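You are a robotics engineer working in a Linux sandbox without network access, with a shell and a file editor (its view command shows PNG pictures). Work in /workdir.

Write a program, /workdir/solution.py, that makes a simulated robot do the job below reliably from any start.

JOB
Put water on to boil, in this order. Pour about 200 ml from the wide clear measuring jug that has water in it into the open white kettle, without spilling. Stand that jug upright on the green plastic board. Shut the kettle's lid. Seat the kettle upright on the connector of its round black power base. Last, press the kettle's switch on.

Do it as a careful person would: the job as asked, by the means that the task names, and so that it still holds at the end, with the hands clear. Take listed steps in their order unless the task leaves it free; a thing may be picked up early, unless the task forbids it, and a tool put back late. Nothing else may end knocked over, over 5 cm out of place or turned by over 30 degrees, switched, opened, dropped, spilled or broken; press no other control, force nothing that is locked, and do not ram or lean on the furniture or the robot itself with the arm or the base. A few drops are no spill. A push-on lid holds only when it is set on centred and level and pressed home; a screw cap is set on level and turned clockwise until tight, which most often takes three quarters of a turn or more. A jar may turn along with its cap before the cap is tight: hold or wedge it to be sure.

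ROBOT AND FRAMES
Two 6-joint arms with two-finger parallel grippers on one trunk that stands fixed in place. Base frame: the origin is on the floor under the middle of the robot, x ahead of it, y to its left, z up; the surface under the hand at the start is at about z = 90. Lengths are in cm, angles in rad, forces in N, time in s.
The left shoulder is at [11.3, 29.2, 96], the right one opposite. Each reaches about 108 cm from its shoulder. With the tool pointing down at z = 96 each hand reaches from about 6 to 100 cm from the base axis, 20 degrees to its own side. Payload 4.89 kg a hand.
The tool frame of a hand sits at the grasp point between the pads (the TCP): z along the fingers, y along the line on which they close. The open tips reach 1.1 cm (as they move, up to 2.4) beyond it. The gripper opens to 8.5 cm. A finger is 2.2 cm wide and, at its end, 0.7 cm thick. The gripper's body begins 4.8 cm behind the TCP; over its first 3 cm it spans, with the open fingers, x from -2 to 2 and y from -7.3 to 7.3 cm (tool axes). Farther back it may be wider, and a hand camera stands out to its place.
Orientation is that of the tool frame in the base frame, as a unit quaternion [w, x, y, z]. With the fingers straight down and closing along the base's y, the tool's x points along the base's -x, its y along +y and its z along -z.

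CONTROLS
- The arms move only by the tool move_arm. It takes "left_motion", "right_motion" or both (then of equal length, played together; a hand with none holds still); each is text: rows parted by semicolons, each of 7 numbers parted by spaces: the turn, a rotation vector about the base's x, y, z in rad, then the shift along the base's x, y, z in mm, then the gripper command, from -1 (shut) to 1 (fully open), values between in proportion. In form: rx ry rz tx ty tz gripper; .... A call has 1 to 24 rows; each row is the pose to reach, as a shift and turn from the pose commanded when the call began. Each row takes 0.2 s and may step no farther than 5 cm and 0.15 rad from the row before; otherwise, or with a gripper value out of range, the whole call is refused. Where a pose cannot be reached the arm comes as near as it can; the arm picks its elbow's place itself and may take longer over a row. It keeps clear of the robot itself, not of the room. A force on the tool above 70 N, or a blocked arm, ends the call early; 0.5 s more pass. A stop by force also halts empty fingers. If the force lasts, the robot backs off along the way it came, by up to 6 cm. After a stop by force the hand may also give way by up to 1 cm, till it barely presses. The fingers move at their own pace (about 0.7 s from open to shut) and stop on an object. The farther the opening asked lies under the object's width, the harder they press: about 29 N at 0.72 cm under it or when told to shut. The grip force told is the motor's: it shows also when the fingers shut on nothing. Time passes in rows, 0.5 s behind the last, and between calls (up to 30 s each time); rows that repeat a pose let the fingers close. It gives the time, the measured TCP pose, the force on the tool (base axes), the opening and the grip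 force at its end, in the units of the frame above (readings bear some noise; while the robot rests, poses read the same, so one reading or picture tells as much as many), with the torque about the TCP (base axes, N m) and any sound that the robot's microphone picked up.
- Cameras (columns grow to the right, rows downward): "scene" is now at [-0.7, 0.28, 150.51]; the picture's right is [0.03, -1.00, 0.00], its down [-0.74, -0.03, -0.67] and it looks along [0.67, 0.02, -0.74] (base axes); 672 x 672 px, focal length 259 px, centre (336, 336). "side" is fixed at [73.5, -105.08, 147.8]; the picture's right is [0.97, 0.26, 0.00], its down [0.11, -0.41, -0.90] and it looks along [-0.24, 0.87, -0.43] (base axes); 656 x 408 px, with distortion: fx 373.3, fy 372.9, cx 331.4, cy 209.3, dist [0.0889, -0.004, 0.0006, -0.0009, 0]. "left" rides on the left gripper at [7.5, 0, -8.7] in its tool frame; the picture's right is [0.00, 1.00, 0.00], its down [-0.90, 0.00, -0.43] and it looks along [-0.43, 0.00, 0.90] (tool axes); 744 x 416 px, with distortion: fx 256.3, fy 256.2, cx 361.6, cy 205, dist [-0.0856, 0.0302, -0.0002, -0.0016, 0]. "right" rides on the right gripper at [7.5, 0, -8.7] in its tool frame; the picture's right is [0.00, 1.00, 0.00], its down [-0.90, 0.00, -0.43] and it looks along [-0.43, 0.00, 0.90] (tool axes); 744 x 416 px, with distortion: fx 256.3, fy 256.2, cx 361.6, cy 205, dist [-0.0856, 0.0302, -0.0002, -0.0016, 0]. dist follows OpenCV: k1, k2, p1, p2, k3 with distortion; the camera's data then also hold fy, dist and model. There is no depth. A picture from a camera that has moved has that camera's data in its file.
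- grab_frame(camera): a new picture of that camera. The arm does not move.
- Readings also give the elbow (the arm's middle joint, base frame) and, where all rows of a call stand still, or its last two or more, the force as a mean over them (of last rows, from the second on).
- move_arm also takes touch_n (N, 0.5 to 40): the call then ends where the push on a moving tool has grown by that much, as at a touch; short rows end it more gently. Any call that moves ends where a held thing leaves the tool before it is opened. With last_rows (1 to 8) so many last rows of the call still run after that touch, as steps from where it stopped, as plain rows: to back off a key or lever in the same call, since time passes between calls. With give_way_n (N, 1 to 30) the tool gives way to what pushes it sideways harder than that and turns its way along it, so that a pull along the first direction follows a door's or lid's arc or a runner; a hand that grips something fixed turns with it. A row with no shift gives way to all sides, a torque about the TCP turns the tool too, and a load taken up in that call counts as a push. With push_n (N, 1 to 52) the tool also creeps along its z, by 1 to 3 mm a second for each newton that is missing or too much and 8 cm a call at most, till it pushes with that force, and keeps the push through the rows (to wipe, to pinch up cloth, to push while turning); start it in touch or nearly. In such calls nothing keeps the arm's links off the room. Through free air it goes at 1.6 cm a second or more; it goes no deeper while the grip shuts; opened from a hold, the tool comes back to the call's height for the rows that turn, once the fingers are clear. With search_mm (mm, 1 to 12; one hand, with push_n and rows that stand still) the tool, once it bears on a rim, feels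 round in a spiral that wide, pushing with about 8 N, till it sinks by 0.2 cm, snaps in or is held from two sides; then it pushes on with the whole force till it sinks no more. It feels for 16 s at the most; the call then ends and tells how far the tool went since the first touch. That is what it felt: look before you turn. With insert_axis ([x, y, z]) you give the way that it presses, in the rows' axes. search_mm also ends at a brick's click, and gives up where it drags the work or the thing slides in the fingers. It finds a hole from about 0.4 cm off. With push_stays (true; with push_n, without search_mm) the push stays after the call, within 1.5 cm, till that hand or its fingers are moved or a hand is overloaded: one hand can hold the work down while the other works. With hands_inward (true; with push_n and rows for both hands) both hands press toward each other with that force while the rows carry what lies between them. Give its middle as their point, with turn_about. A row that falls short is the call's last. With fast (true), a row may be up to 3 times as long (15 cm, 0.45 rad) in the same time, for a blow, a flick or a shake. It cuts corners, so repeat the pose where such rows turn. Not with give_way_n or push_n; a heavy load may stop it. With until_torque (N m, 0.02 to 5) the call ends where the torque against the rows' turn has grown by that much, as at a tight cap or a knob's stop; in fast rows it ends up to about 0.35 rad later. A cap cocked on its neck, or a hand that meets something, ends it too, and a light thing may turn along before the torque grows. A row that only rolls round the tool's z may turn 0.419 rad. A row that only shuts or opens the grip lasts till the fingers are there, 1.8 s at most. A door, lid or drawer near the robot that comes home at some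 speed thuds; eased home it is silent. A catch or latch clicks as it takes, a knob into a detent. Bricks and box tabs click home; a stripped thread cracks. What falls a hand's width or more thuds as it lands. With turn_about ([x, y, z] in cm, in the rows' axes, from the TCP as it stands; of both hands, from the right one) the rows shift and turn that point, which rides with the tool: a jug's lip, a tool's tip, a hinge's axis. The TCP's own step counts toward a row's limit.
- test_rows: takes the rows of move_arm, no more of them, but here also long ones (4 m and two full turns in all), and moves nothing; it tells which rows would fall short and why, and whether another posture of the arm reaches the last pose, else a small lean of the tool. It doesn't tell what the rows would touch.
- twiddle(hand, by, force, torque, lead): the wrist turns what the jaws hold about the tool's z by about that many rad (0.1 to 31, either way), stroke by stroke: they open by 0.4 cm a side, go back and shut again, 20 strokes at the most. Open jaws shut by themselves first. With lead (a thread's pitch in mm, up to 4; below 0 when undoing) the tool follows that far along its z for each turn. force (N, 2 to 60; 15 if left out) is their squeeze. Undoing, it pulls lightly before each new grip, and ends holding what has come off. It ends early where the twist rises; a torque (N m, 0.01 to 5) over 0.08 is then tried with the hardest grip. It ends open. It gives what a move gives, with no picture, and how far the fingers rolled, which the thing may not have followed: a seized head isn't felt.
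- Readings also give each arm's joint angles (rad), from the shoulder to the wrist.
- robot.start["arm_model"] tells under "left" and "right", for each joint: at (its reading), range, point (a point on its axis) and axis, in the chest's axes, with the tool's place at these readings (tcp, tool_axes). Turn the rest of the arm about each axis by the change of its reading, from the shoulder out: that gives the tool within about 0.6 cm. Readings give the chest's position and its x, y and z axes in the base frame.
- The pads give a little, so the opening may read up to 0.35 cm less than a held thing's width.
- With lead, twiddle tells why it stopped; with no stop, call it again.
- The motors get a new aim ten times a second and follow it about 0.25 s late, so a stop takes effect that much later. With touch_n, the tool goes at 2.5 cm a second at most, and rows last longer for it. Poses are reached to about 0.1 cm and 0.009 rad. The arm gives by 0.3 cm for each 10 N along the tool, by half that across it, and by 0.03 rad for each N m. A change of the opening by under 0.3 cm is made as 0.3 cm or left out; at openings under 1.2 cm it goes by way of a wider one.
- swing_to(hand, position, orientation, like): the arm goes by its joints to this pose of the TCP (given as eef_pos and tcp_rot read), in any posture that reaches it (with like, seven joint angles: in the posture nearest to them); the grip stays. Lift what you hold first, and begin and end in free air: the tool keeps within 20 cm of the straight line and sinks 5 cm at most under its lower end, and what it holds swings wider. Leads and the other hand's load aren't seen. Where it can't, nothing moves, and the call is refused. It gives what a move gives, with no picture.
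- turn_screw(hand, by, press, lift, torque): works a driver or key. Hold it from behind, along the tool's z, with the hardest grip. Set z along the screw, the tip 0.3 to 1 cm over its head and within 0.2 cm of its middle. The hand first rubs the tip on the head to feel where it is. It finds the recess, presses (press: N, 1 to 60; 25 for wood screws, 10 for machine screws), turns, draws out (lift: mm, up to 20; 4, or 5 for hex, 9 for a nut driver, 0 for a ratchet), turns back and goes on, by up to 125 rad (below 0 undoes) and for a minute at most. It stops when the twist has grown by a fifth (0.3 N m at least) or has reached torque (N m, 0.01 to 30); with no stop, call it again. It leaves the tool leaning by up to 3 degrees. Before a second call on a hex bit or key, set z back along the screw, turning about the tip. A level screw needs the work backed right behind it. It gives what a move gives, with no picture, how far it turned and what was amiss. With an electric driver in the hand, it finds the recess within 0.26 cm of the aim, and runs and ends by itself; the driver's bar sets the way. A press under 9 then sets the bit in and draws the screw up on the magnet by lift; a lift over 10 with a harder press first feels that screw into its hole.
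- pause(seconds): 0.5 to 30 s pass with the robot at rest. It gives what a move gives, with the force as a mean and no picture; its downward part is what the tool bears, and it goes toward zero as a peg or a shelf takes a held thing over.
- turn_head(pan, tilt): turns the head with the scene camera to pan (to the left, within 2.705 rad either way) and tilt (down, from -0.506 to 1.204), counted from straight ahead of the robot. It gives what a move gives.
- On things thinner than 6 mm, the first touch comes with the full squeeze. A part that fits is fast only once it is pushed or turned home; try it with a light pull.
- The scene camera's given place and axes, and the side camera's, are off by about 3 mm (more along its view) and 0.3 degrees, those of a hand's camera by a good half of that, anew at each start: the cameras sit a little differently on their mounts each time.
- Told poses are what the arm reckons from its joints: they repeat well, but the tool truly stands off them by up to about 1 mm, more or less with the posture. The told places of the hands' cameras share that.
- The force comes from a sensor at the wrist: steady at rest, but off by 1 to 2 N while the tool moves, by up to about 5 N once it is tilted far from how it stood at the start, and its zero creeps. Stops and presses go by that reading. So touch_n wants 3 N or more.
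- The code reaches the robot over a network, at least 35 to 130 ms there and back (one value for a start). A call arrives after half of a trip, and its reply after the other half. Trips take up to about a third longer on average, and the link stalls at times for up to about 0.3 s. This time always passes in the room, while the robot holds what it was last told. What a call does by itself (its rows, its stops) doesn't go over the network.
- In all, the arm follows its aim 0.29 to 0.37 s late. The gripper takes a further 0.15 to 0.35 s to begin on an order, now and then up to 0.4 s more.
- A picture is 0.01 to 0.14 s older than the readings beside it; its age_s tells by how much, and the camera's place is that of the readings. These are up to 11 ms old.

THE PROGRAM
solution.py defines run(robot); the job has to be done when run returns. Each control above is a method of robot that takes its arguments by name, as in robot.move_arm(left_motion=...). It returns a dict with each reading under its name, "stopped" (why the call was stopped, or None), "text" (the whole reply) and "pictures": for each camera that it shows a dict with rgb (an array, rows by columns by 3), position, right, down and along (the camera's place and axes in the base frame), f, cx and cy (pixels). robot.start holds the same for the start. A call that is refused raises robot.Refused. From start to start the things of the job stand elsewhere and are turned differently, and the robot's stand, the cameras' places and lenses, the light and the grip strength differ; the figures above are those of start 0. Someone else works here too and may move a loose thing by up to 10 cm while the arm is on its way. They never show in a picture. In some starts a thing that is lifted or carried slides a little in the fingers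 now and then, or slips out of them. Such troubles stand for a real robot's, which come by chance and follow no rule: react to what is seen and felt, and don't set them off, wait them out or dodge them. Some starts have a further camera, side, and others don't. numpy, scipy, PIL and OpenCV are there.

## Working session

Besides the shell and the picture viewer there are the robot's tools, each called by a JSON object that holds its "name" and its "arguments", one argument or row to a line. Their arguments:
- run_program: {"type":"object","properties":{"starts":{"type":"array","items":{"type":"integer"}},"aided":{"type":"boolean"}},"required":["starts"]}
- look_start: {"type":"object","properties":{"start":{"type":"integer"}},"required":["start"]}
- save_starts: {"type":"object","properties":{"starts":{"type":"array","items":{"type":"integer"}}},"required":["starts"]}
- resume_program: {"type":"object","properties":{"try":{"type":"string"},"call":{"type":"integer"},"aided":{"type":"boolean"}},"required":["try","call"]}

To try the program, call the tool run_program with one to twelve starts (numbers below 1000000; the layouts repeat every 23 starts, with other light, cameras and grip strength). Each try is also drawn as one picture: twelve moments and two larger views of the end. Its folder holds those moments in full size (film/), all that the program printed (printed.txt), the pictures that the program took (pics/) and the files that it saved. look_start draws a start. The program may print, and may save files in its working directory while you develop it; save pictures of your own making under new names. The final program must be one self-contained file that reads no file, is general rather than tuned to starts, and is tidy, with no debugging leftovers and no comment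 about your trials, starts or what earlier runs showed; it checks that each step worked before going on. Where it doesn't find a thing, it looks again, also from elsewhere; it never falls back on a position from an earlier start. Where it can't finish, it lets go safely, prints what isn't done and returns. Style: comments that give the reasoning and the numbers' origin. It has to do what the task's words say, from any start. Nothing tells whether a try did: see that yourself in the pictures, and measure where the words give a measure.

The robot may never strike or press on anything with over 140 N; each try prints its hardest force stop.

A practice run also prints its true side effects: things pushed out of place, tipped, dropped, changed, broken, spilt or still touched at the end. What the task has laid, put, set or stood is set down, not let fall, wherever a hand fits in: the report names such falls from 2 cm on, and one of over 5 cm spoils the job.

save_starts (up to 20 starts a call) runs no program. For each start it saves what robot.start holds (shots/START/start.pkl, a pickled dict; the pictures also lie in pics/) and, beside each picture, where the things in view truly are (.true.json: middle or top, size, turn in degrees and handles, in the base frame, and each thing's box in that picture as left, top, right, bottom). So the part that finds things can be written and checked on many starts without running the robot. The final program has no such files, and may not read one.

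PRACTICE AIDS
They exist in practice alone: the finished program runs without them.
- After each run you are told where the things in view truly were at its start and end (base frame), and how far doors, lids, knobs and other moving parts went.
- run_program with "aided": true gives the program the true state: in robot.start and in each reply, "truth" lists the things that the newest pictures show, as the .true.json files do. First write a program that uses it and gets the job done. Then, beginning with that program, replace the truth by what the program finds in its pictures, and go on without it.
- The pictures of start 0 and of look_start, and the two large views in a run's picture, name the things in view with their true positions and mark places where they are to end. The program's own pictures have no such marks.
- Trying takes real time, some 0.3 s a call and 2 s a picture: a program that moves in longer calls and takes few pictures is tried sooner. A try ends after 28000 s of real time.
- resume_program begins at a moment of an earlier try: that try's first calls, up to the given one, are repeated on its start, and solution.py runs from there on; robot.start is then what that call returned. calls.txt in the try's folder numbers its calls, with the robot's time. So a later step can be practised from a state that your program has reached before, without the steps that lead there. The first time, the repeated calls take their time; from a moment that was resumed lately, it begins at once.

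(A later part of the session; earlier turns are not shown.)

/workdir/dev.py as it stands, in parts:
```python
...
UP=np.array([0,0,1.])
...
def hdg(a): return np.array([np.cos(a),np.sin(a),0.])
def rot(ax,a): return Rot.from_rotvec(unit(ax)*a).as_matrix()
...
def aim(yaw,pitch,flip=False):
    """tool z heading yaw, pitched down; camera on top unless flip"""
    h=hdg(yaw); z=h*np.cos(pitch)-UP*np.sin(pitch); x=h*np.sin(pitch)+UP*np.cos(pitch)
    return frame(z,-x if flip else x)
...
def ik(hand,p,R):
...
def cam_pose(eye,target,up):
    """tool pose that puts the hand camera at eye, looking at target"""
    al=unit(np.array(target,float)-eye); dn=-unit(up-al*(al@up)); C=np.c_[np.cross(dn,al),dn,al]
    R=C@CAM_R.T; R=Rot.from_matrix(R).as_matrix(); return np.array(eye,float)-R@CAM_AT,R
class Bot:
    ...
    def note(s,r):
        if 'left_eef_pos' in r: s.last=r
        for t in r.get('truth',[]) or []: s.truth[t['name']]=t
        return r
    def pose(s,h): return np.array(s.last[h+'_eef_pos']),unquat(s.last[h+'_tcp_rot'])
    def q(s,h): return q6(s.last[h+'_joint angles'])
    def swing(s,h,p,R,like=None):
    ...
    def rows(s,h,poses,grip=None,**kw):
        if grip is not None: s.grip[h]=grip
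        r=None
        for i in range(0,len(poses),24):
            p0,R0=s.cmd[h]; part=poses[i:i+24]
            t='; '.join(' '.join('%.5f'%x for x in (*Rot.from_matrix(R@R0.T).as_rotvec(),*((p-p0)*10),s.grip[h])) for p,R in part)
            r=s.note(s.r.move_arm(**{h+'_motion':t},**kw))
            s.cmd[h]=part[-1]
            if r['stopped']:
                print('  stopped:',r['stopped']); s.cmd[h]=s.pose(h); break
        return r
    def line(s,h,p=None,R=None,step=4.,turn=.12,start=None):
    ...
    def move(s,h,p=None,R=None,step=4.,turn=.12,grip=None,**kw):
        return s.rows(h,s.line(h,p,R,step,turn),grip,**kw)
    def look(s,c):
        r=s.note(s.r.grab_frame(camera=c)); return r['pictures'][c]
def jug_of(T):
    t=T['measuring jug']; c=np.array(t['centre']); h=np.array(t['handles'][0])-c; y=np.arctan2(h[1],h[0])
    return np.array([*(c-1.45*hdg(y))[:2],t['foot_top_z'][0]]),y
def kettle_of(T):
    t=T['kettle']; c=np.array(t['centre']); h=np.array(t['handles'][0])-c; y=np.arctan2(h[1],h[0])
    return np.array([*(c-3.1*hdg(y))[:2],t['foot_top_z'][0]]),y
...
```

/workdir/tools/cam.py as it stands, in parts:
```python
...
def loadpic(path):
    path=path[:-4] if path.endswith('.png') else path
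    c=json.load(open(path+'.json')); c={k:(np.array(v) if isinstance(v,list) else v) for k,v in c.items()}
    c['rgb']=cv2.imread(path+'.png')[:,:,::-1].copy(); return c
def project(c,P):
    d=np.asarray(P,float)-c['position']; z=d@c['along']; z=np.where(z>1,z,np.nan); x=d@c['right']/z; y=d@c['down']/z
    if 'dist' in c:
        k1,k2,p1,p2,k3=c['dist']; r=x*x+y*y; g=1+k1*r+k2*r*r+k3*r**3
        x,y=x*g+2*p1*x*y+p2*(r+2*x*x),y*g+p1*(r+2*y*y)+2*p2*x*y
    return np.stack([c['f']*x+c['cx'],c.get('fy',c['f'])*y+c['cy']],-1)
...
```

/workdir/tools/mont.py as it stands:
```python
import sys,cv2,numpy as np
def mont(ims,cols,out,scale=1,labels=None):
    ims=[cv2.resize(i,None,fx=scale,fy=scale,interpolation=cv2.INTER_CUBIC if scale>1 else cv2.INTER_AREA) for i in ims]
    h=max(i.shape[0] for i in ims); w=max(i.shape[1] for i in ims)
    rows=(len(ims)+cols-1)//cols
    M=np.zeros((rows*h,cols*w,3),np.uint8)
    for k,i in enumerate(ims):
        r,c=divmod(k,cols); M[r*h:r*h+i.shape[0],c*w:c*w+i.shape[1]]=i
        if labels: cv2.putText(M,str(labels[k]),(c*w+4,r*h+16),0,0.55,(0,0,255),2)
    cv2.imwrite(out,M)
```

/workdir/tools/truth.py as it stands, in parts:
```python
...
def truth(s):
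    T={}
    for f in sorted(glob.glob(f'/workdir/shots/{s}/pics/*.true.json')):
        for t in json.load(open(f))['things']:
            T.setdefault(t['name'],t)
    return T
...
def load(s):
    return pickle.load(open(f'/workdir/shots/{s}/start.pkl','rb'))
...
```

View /workdir/viz/a.png

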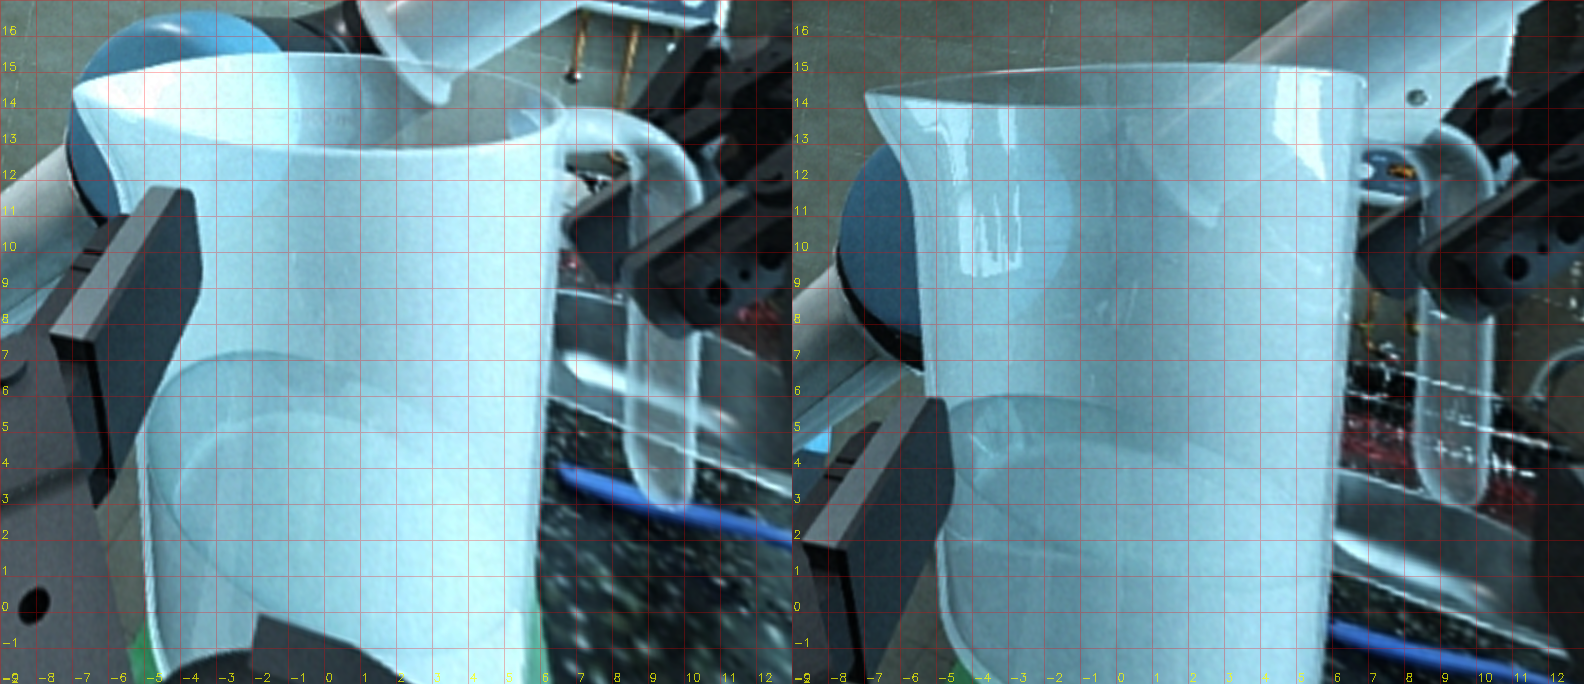

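```bash
cd /workdir; python3 - <<'E'
s=open('dev.py').read()
s=s.replace("""            if r['stopped']:
                print('  stopped:',r['stopped']); s.cmd[h]=s.pose(h); break
""","""            extra=[l for l in r['text'].split('\\n') if l.split(':')[0] not in r]
            if extra: print('  note:',extra)
            pm,Rm=s.pose(h); off=np.linalg.norm(pm-s.cmd[h][0])>.5 or Rot.from_matrix(Rm@s.cmd[h][1].T).magnitude()>.04
            if r['stopped'] or off:
                print('  stopped:',r['stopped'],'off',np.round(pm-s.cmd[h][0],1),{k:v for k,v in r.items() if not k.startswith(('left_','right_','chest','head','time','text','truth','pictures','stopped'))}); s.cmd[h]=s.pose(h); break
""")
s=s.replace("1.45*hdg","1.55*hdg")
s+='''
def brief(b,h,n,tag):
    r=b.note(b.r.pause(seconds=1.5)); b.look('side'); t=b.truth[n]
    print(tag,'t',r['time'],'F',r[h+'_mean force'],'tq',r[h+'_torque'],'w',r[h+'_gripper_width'],r[h+'_grasp_force'],'|',t['centre'],t['yaw'],'tilt',t['tilt'],t['foot_top_z'])
def sidegrip(yaw,side,pitch,camflip=False):
    lat=side*np.cross(UP,hdg(yaw)); return aim(np.arctan2(-lat[1],-lat[0]),pitch,camflip)
'''
open('dev.py','w').write(s)
E
cat > solution.py <<'E'
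import sys,os,time
sys.path.insert(0,'/workdir')
from dev import *
def run(robot):
    b=Bot(robot); T=b.truth; H='left'; rad=np.radians
    b.move('right',[38,-30,135])
    k,ky=kettle_of(T); h=hdg(ky); piv=k+6.05*h+19.8*UP
    R=aim(np.pi,np.pi/2)
    tip=lambda a:piv+10.3*(-h*np.cos(rad(a))+UP*np.sin(rad(a)))+UP*2.4
    b.move(H,tip(108)+UP*6,R,grip=-1); b.move(H,tip(108))
    for a0,a1 in((108,80),(80,60),(60,40),(40,20),(20,10)):
        r=b.rows(H,[(tip(a),R) for a in np.linspace(a0,a1,8)[1:]]); b.look('side'); print(a1,T['kettle lid']['now'],r['left_contact_force'],[l for l in r['text'].split('\n') if 'sound' in l or 'heard' in l])
    r=b.move(H,tip(-3),step=.3,touch_n=8); print(r['left_eef_pos'],r['left_contact_force']);b.look('side'); print(T['kettle lid']['now'])
    b.move(H,b.cmd[H][0]+UP*15,grip=0)
    def trial(tag,r,z,R,opening,back=7):
        k,ky=kettle_of(T); g=k+r*hdg(ky)+UP*z; R=R(ky); op=opening/4.25-1
        pre=g-R[:,2]*back
        b.move(H,b.cmd[H][0]*[1,1,0]+[0,0,128],grip=op)
        if not b.swing(H,pre*[1,1,0]+[0,0,126],R): return
        b.move(H,pre); b.move(H,g,step=1,touch_n=6); brief(b,H,'kettle',tag+' open')
        b.move(H,grip=-1); brief(b,H,'kettle',tag+' shut'); b.look(H)
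        g=b.cmd[H][0]
        b.move(H,g+UP*4,step=.5); brief(b,H,'kettle',tag+' up')
        if T['kettle']['tilt']<12:
            b.move(H,g+UP*8,step=1); b.move(H,g+UP*8+[8,0,0],step=2); b.move(H,g+UP*8,step=2); robot.pause(seconds=10); brief(b,H,'kettle',tag+' shaken')
        b.move(H,g,step=.5); b.move(H,grip=op); b.move(H,grip=op); b.move(H,pre,step=1); brief(b,H,'kettle',tag+' done')
    trial('side45',12.2,11.5,lambda y:sidegrip(y,-1,rad(45)),4.2)
    trial('side20',12.2,12,lambda y:sidegrip(y,-1,rad(20)),4.2)
    trial('top60',8.3,16.9,lambda y:aim(y+np.pi,rad(60),True),4.5)
    trial('corner',11.3,16,lambda y:aim(y+np.pi,rad(60),True),4.5)
E
python3 -c "
from dev import *
np.set_printoptions(precision=2,suppress=True)
k=np.array([49.5,41.35,90]); ky=np.radians(179)
for r,z,R in((12.2,11.5,sidegrip(ky,-1,.78)),(12.2,12,sidegrip(ky,-1,.35)),(8.3,16.9,aim(ky+np.pi,1.05,True))):
    g=k+r*hdg(ky)+UP*z; print(R[:,2],ik('left',g,R))
"
```

```text
[-0.01 -0.71 -0.7 ] [array([-0.87, -0.29,  2.17,  1.22,  1.11,  0.52]), array([-0.87,  0.25,  2.  ,  4.73, -1.11, -2.62])]
[-0.02 -0.94 -0.34] [array([-0.97, -0.05,  2.12,  0.92,  1.02,  0.22]), array([-0.97,  0.46,  2.1 ,  4.55, -1.02, -2.92])]
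[ 0.5  -0.01 -0.87] [array([-0.6 , -0.76,  2.41,  2.09,  1.28, -0.56]), array([-0.6 , -0.26,  1.96, -1.01, -1.28,  2.59]), array([-2.51, -1.58,  1.96, -0.06,  1.28, -2.59]), array([-2.51, -1.44,  2.41,  3.67, -1.28,  0.55])]
```

{"name": "run_program", "arguments": {
  "starts": [6],
  "aided": true
}}

```text
start 6: the program ran to its end; ended at 186 s after 110 calls; force stops 0; side effects: none; picture: runs/005_start6/film.png
truly, at the start (base frame, cm): measuring jug middle [43.8, 12.4, 97.2], turned -18.0 degrees; kettle middle [46.4, 41.4, 99.8], turned 179.0 degrees; plastic board middle [44.4, -29.9, 90.5], turned -91.0 degrees; kettle lid middle [44.2, 41.4, 115.6], turned to 81.8 degrees (shut 0.0, open 82.0); kettle base middle [92.8, 11.2, 91.1], turned -76.0 degrees; kettle switch middle [44.1, 51.1, 92.2], turned to 0.0 degrees (shut 0.0, open 14.0)
truly, at the end (base frame, cm): measuring jug middle [43.8, 12.4, 97.2], turned -18.0 degrees; kettle middle [44.6, 32.3, 99.8], turned 178.0 degrees; plastic board middle [44.4, -29.9, 90.5], turned -91.0 degrees; kettle lid middle [47.4, 32.1, 109.9], turned to -0.0 degrees (shut 0.0, open 82.0); kettle base middle [92.8, 11.2, 91.1], turned -76.0 degrees; kettle switch middle [42.5, 42.0, 92.2], turned to 0.0 degrees (shut 0.0, open 14.0); mug of coffee middle [69.0, 26.5, 94.7], turned -120.0 degrees
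truly, parts that move: kettle lid turns from 0 (shut) to 82 (open) degrees: 81.8 at the start, -0 to 81.8 on the way, -0 at the end; kettle switch turns from 0 (shut) to 14 (open) degrees: 0 at the start, 0 to 0 on the way, 0 at the end; kitchen scale tare button slides from 0 (shut) to 2 (open) mm: -0 at the start, -0 to -0 on the way, -0 at the end; blender speed dial turns from 0 (shut) to 120 (open) degrees: 0 at the start, 0 to 0 on the way, 0 at the end; dial turns from 0 (shut) to 355 (open) degrees: 0 at the start, 0 to 0 on the way, 0 at the end
 99.8] -173.0 tilt 0 [90.0, 109.6]
side45 shut t 33.3 F [-3.06, -2.0, 0.17] tq [0.01, 0.51, 0.15] w 2.41 41.5 | [43.9, 32.5, 99.8] -173.0 tilt 0 [90.0, 109.7]
side45 up t 37.7 F [-0.74, -1.24, -9.07] tq [-0.06, 0.82, 0.07] w 2.41 40.6 | [43.9, 32.5, 104.0] -173.0 tilt 1 [93.9, 114.0]
side45 shaken t 54.7 F [-0.68, -1.41, -8.89] tq [-0.02, 0.83, 0.06] w 2.35 41.3 | [43.9, 32.4, 108.0] -173.0 tilt 2 [97.9, 118.1]
side45 done t 65.0 F [-0.73, -1.72, 0.12] tq [0.18, -0.09, 0.11] w 4.22 0.0 | [44.1, 32.5, 99.8] -173.0 tilt 0 [90.0, 109.6]
side20 open t 75.5 F [-0.89, -1.8, 0.11] tq [0.04, -0.03, 0.18] w 4.22 0.0 | [44.1, 32.5, 99.8] -173.0 tilt 0 [90.0, 109.6]
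side20 shut t 79.1 F [-2.49, -2.39, 0.03] tq [-0.05, 0.64, 0.15] w 2.35 41.2 | [44.1, 32.5, 99.8] -173.0 tilt 0 [90.0, 109.6]
side20 up t 83.5 F [-1.08, -1.74, -8.53] tq [-0.04, 0.82, 0.17] w 2.35 42.3 | [44.2, 32.5, 104.0] -173.0 tilt 1 [94.0, 114.1]
side20 shaken t 101.0 F [-0.92, -1.92, -8.65] tq [-0.01, 0.83, 0.19] w 2.28 42.1 | [44.2, 31.8, 106.4] 179.0 tilt 7 [95.4, 117.4]
  stopped: None off [-0.3  0.2  0.9] {"left joints allow a turn about the tool's z of": [3.316, -2.618]}
  stopped: None off [ 0.2 -0.2 -0.9] {"left joints allow a turn about the tool's z of": [3.316, -2.793]}
side20 done t 112.0 F [-1.01, -2.41, -0.21] tq [0.05, -0.06, 0.16] w 4.22 0.0 | [45.0, 32.3, 99.8] 178.0 tilt 0 [90.0, 109.6]
top60 open t 123.5 F [0.39, -0.04, 0.62] tq [0.0, 0.09, -0.02] w 4.49 0.1 | [45.0, 32.3, 99.8] 178.0 tilt 0 [90.0, 109.6]
top60 shut t 127.0 F [0.31, 0.48, 0.65] tq [0.03, 0.1, 0.01] w 2.31 41.5 | [45.0, 32.3, 99.8] 178.0 tilt 0 [90.0, 109.6]
top60 up t 131.5 F [-0.33, 0.12, -8.93] tq [-0.03, 0.38, -0.03] w 2.31 41.9 | [44.0, 32.4, 103.3] 177.0 tilt 6 [92.3, 114.3]
top60 shaken t 148.6 F [0.13, 0.01, -8.49] tq [0.0, 0.47, -0.01] w 2.31 41.7 | [44.1, 32.3, 107.2] 177.0 tilt 6 [96.2, 118.3]
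top60 done t 159.3 F [0.44, 0.13, 0.31] tq [-0.01, 0.12, -0.02] w 4.49 0.1 | [44.7, 32.3, 99.8] 178.0 tilt 0 [90.0, 109.6]
corner open t 168.7 F [0.15, 0.41, 0.89] tq [-0.05, 0.12, -0.03] w 4.49 0.1 | [44.7, 32.3, 99.8] 178.0 tilt 0 [90.0, 109.6]
corner shut t 172.3 F [-0.06, 0.31, 1.23] tq [-0.11, 0.27, -0.08] w 2.31 41.9 | [44.7, 32.3, 99.8] 178.0 tilt 0 [90.0, 109.6]
corner up t 176.7 F [0.66, -0.02, -6.58] tq [-0.02, 0.13, -0.05] w 2.31 42.3 | [42.8, 32.4, 102.0] 178.0 tilt 14 [89.9, 114.1]
corner done t 186.1 F [0.13, -0.04, 0.31] tq [0.01, 0.04, -0.01] w 4.49 0.0 | [44.6, 32.3, 99.8] 178.0 tilt 0 [90.0, 109.6]
```

```bash
cd /workdir; cat $(ls -d runs/* | tail -1)/printed.txt | cut -c1-260
```

```text
80 76.6 [-0.8, 0.0, 0.2] []
60 -0.0 [-0.5, 0.2, -0.1] ['heard: click']
40 -0.0 [-0.1, -0.2, 0.1] []
20 -0.0 [-0.7, -0.2, 0.5] []
10 -0.0 [-0.4, -0.1, 0.7] []
[53.72, 41.24, 111.67] [0.1, 0.1, 0.2]
-0.0
side45 open t 29.1 F [-0.35, -1.02, 0.2] tq [0.06, -0.05, 0.07] w 4.25 0.0 | [43.8, 32.4, 99.8] -173.0 tilt 0 [90.0, 109.6]
side45 shut t 33.3 F [-3.06, -2.0, 0.17] tq [0.01, 0.51, 0.15] w 2.41 41.5 | [43.9, 32.5, 99.8] -173.0 tilt 0 [90.0, 109.7]
side45 up t 37.7 F [-0.74, -1.24, -9.07] tq [-0.06, 0.82, 0.07] w 2.41 40.6 | [43.9, 32.5, 104.0] -173.0 tilt 1 [93.9, 114.0]
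side45 shaken t 54.7 F [-0.68, -1.41, -8.89] tq [-0.02, 0.83, 0.06] w 2.35 41.3 | [43.9, 32.4, 108.0] -173.0 tilt 2 [97.9, 118.1]
side45 done t 65.0 F [-0.73, -1.72, 0.12] tq [0.18, -0.09, 0.11] w 4.22 0.0 | [44.1, 32.5, 99.8] -173.0 tilt 0 [90.0, 109.6]
side20 open t 75.5 F [-0.89, -1.8, 0.11] tq [0.04, -0.03, 0.18] w 4.22 0.0 | [44.1, 32.5, 99.8] -173.0 tilt 0 [90.0, 109.6]
side20 shut t 79.1 F [-2.49, -2.39, 0.03] tq [-0.05, 0.64, 0.15] w 2.35 41.2 | [44.1, 32.5, 99.8] -173.0 tilt 0 [90.0, 109.6]
side20 up t 83.5 F [-1.08, -1.74, -8.53] tq [-0.04, 0.82, 0.17] w 2.35 42.3 | [44.2, 32.5, 104.0] -173.0 tilt 1 [94.0, 114.1]
side20 shaken t 101.0 F [-0.92, -1.92, -8.65] tq [-0.01, 0.83, 0.19] w 2.28 42.1 | [44.2, 31.8, 106.4] 179.0 tilt 7 [95.4, 117.4]
  stopped: None off [-0.3  0.2  0.9] {"left joints allow a turn about the tool's z of": [3.316, -2.618]}
  stopped: None off [ 0.2 -0.2 -0.9] {"left joints allow a turn about the tool's z of": [3.316, -2.793]}
side20 done t 112.0 F [-1.01, -2.41, -0.21] tq [0.05, -0.06, 0.16] w 4.22 0.0 | [45.0, 32.3, 99.8] 178.0 tilt 0 [90.0, 109.6]
top60 open t 123.5 F [0.39, -0.04, 0.62] tq [0.0, 0.09, -0.02] w 4.49 0.1 | [45.0, 32.3, 99.8] 178.0 tilt 0 [90.0, 109.6]
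top60 shut t 127.0 F [0.31, 0.48, 0.65] tq [0.03, 0.1, 0.01] w 2.31 41.5 | [45.0, 32.3, 99.8] 178.0 tilt 0 [90.0, 109.6]
top60 up t 131.5 F [-0.33, 0.12, -8.93] tq [-0.03, 0.38, -0.03] w 2.31 41.9 | [44.0, 32.4, 103.3] 177.0 tilt 6 [92.3, 114.3]
top60 shaken t 148.6 F [0.13, 0.01, -8.49] tq [0.0, 0.47, -0.01] w 2.31 41.7 | [44.1, 32.3, 107.2] 177.0 tilt 6 [96.2, 118.3]
top60 done t 159.3 F [0.44, 0.13, 0.31] tq [-0.01, 0.12, -0.02] w 4.49 0.1 | [44.7, 32.3, 99.8] 178.0 tilt 0 [90.0, 109.6]
corner open t 168.7 F [0.15, 0.41, 0.89] tq [-0.05, 0.12, -0.03] w 4.49 0.1 | [44.7, 32.3, 99.8] 178.0 tilt 0 [90.0, 109.6]
corner shut t 172.3 F [-0.06, 0.31, 1.23] tq [-0.11, 0.27, -0.08] w 2.31 41.9 | [44.7, 32.3, 99.8] 178.0 tilt 0 [90.0, 109.6]
corner up t 176.7 F [0.66, -0.02, -6.58] tq [-0.02, 0.13, -0.05] w 2.31 42.3 | [42.8, 32.4, 102.0] 178.0 tilt 14 [89.9, 114.1]
corner done t 186.1 F [0.13, -0.04, 0.31] tq [0.01, 0.04, -0.01] w 4.49 0.0 | [44.6, 32.3, 99.8] 178.0 tilt 0 [90.0, 109.6]
```

```bash
cd /workdir; python3 -c "
import sys,glob; sys.path.insert(0,'tools')
from mont import *; from cam import *; from truth import *
np.set_printoptions(precision=1,suppress=True)
def tri(obs):
    A=0;b=0
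    for c,u,v in obs:
        d=ray(c,u,v); M=np.eye(3)-np.outer(d,d); A=A+M; b=b+M@c['position']
    p=np.linalg.solve(A,b); return p,[project(c,p)-[u,v] for c,u,v in obs]
P=load(0)['pictures']; sc,sd,L,R=P['scene'],P['side'],P['left'],P['right']
print('cab',tri([(sc,243,107),(sd,464,50)]))
print('front left',onz(sc,35,387,90),onz(L,585,108,90),'edge',onz(R,400,101,90),'back',onz(sc,360,246,90), 'right end',onz(sc,560,397,90))
c=loadpic('runs/003_start0/pics/035_left'); d=loadpic('runs/003_start0/pics/022_left')
k=1/1.223
print('pitcher foot',onz(c,675*k,(1780-1526)*k,90),'rim',tri([(c,805*k,(1655-1526)*k),(sc,391,214)]))
print('blender handle',tri([(c,272*k,(1630-1526)*k),(d,540*k,(1120-1017)*k)]))
print('wall corner floor',onz(L,560,215,0), onz(L,607,10,0))
F=sorted(f for f in glob.glob('runs/005_start6/pics/*.png') if '000_' not in f); print([f[-13:-4] for f in F])
S=[f for f in F if 'side' in f]; Lf=[f for f in F if 'left' in f]
ims=[cv2.imread('runs/005_start6/pics/000_side.png')]+[cv2.imread(f) for f in S[:2]+S[5:6]+S[8:9]+S[18:19]]
mont([i[40:260,240:480] for i in ims],6,'viz/a.png',1.3)
mont([cv2.imread(f) for f in (Lf[0],Lf[2])],2,'viz/b.png',1)
a=cv2.imread('viz/a.png');b=cv2.imread('viz/b.png'); mont([a,b],1,'viz/a.png')
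"
```

```text
cab (array([ 79.4,  24.9, 141.8]), [array([-0.3, -1.3]), array([-0.2,  0.9])])
front left [33.  82.1 90. ] [33.9 83.5 90. ] edge [34.1  6.1 90. ] back [110.6  -7.   90. ] right end [ 34.7 -56.8  90. ]
pitcher foot [ 96.8 -17.3  90. ] rim (array([ 96.3, -16.5, 110.9]), [array([-2.6,  3.2]), array([ 0.2, -1. ])])
blender handle (array([ 93.2,  30.4, 114.7]), [array([5.9, 3.7]), array([-1.5, -1.7])])
wall corner floor [104.6 169.2   0. ] [ -2.8 155.2   0. ]
['/006_side', '/008_side', '/010_side', '/013_side', '/015_side', '/017_side', '/026_side', '/030_side', '/031_left', '/034_side', '/042_side', '/050_side', '/058_side', '/061_side', '/062_left', '/066_side', '/074_side', '/082_side', '/089_side', '/093_side', '/094_left', '/097_side', '/105_side', '/112_side', '/119_side', '/123_side', '/124_left', '/127_side', '/134_side']
```

View /workdir/viz/a.png

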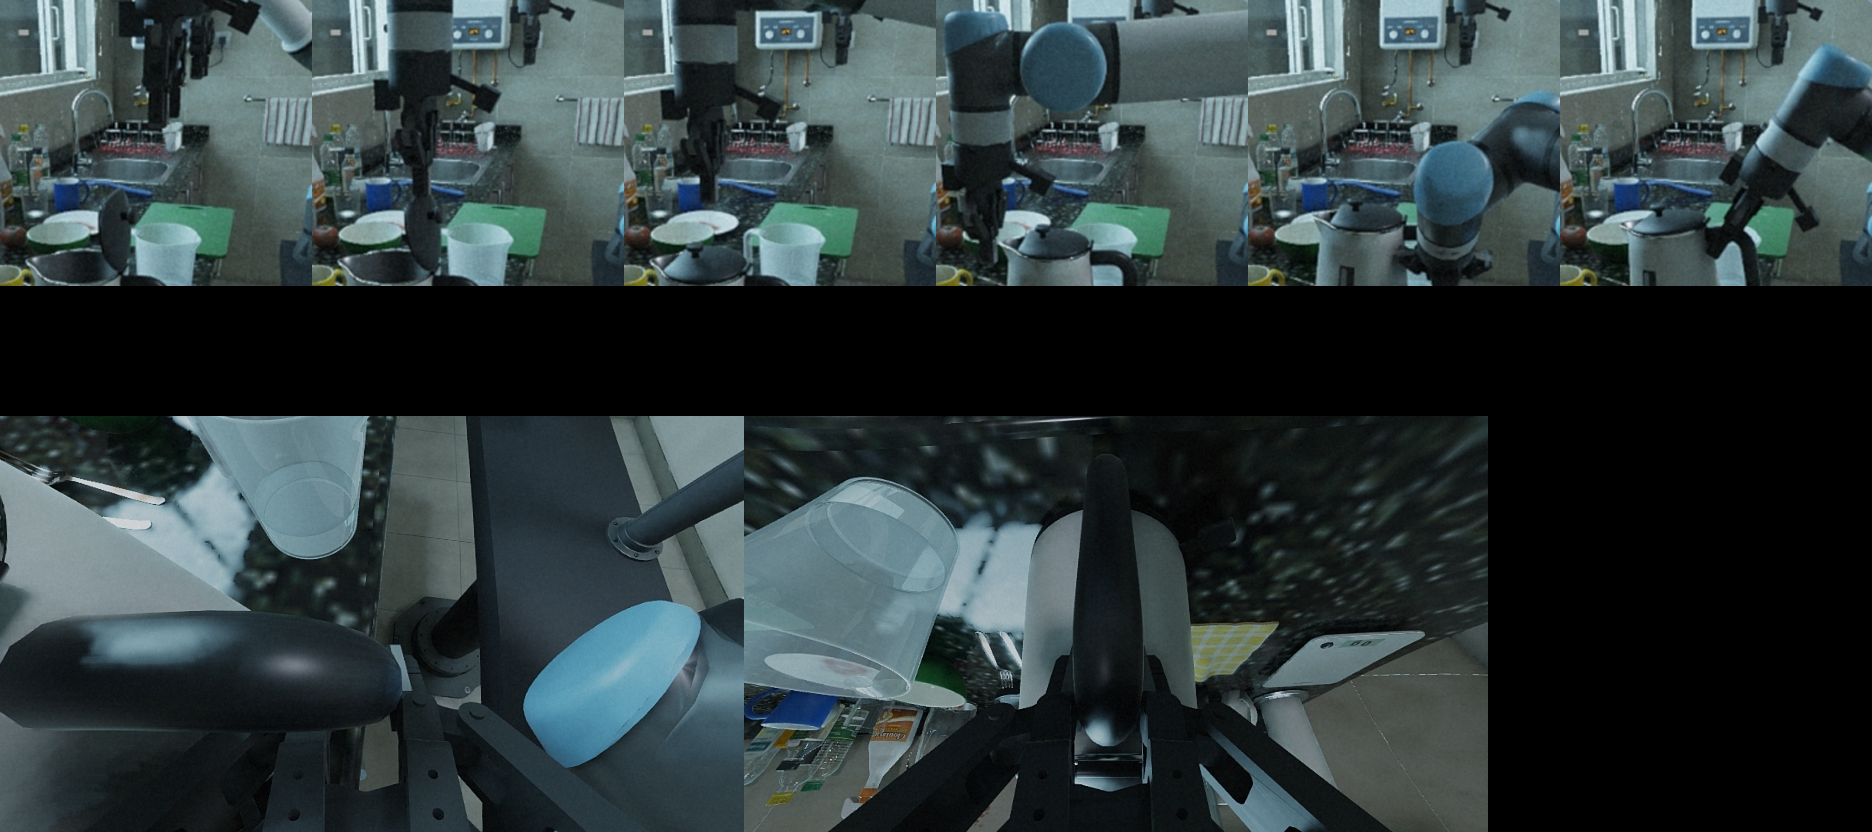

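```bash
cd /workdir; cat > solution.py <<'E'
import sys,os,time
sys.path.insert(0,'/workdir')
from dev import *
def run(robot):
    b=Bot(robot); T=b.truth; H='right'; rad=np.radians
    k,ky=kettle_of(T)
    p,Rc=cam_pose([40,45,145],[47,20,110],UP); 
    b.move('left',[36,52,140])
    def st(tag,pic=None):
        if pic: b.look(pic)
        t=T['measuring jug']; c=np.array(t['centre']); hp=np.array(t['handles'][0]); d=hp-c
        p,R=b.pose(H)
        print(tag,b.last['time'],'tilt',t['tilt'],round(np.degrees(np.arcsin(d[2]/np.linalg.norm(d))-np.arctan2(.75,8)),1),'in hand',np.round(R.T@(c-p),1),np.round(R.T@(hp-p),1),b.last[H+'_gripper_width'],b.last[H+'_contact_force'])
    def trial(R,r,z,op,amax,top):
        j,jy=jug_of(T); R=R(jy); g=j+r*hdg(jy)+UP*z
        b.swing(H,g-R[:,2]*10+UP*8,R)
        b.move(H,g-R[:,2]*8,grip=op/4.25-1); st('pre',H)
        b.move(H,g,step=1,touch_n=5); st('at')
        b.move(H,g,grip=-1); st('shut',H)
        b.move(H,g+UP*3,step=.7); st('lift'); st('lift',H)
        Z=rot(UP,ky+np.pi-jy-2*np.pi); R3=Z@R; lip=R.T@(j-7*hdg(jy)+UP*14.5-g)
        L=k-2*hdg(ky)+UP*(19.6+5)
        side=np.cross(UP,hdg(ky))
        def pose(a):
            Ra=rot(side,np.radians(a))@R3; s=max(0,1-a/55); return L+s*(-9*hdg(ky)+UP*2)-Ra@lip,Ra
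        b.move(H,g+UP*12,step=1.5); b.move(H,*pose(0),step=1.5,turn=.06); st('there')
        b.rows(H,[pose(a) for a in np.arange(3,31,3)]); st(30)
        b.rows(H,[pose(a) for a in np.arange(32,57,2)]); st(56,H)
        for a0 in range(56,amax,4):
            b.rows(H,[pose(a) for a in np.arange(a0+.4,a0+4.1,.4)]); st(a0+4,'side' if top else None)
        b.note(robot.pause(seconds=10)); st('held',H)
        if top: b.look('left'); b.look('scene')
        b.rows(H,[pose(a) for a in np.arange(amax-2,-1,-2)]); st('back',H)
        b.move(H,g+UP*12,R,step=1.5,turn=.06); b.move(H,g+UP*2,step=1.5); b.move(H,g,step=.4); st('down')
        b.move(H,grip=op/4.25-1); b.move(H,g-R[:,2]*9,step=1.5); st('off',H)
    trial(lambda y:aim(y+np.pi,rad(55)),7.9,12.6,4.5,60,False)
    trial(lambda y:aim(y-np.pi/2,np.pi/2),7.9,11.6,7.5,76,True)
    j,jy=jug_of(T)
    for eye in ((-12,-5,30),(-5,-16,24),(8,-14,26)):
        p,R=cam_pose(j+eye,j+UP*8,-np.array(eye,float)*[1,1,0]); 
        if b.swing(H,p,R): b.look(H)
E
python3 -c "
from dev import *
np.set_printoptions(precision=2,suppress=True)
rad=np.radians
j=np.array([39.2,3.6,90]); jy=rad(-85); k=np.array([48.5,34,90]); ky=rad(110)
for R,r,z in ((aim(jy+np.pi,rad(55)),7.9,12.6),(aim(jy-np.pi/2,np.pi/2),7.9,11.6),(aim(jy+np.pi/2,np.pi/2),7.9,11.6)):
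    g=j+r*hdg(jy)+UP*z; print(ik('right',g,R)[:1])
    R3=rot(UP,ky+np.pi-jy)@R; lip=R.T@(j-7*hdg(jy)+UP*14.5-g); L=k-2*hdg(ky)+UP*24.6; side=np.cross(UP,hdg(ky))
    for a in (0,30,56,76):
        Ra=rot(side,rad(a))@R3; s=max(0,1-a/55); print(a,[q for q in ik('right',L+s*(-9*hdg(ky)+UP*2)-Ra@lip,Ra) if q[4]>0])
for eye in ((-12,-5,30),(-5,-16,24),(8,-14,26)):
    p,R=cam_pose(j+eye,j+UP*8,-np.array(eye,float)*[1,1,0]); print(p,R[:,2],ik('right',p,R)[:2])
"
```

```text
[array([ 0.28, -0.12,  2.14,  2.15,  0.97,  1.8 ])]
0 [array([0.4 , 0.43, 1.16, 1.62, 0.96, 1.64])]
30 [array([0.65, 0.73, 0.39, 1.14, 1.49, 1.88])]
56 []
76 []
[array([0.57, 0.04, 1.86, 1.9 , 1.57, 0.48])]
0 [array([0.6 , 0.57, 0.85, 1.41, 1.57, 0.25])]
30 []
56 []
76 []
[array([ 0.57,  0.04,  1.86,  1.9 ,  1.57, -2.66])]
0 [array([ 0.6 ,  0.57,  0.85,  1.41,  1.57, -2.89])]
30 []
56 []
76 []
[ 29.99  -0.24 108.92] [ 0.77  0.32 -0.56] [array([ 1.01, -0.14,  2.35,  3.09,  2.07, -2.76]), array([ 1.01, -0.  ,  1.79, -0.48, -2.07,  0.38])]
[ 35.97  -6.75 104.16] [ 0.28  0.91 -0.31] [array([-0.  , -0.13,  2.7 ,  3.31,  0.43,  2.35]), array([-0.  , -0.08,  2.18, -0.31, -0.43, -0.79])]
[ 44.65  -5.94 105.72] [-0.46  0.8  -0.39] [array([0.07, 0.18, 1.79, 1.17, 0.59, 0.67]), array([ 0.07,  0.64,  1.54,  4.51, -0.59, -2.47])]
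```

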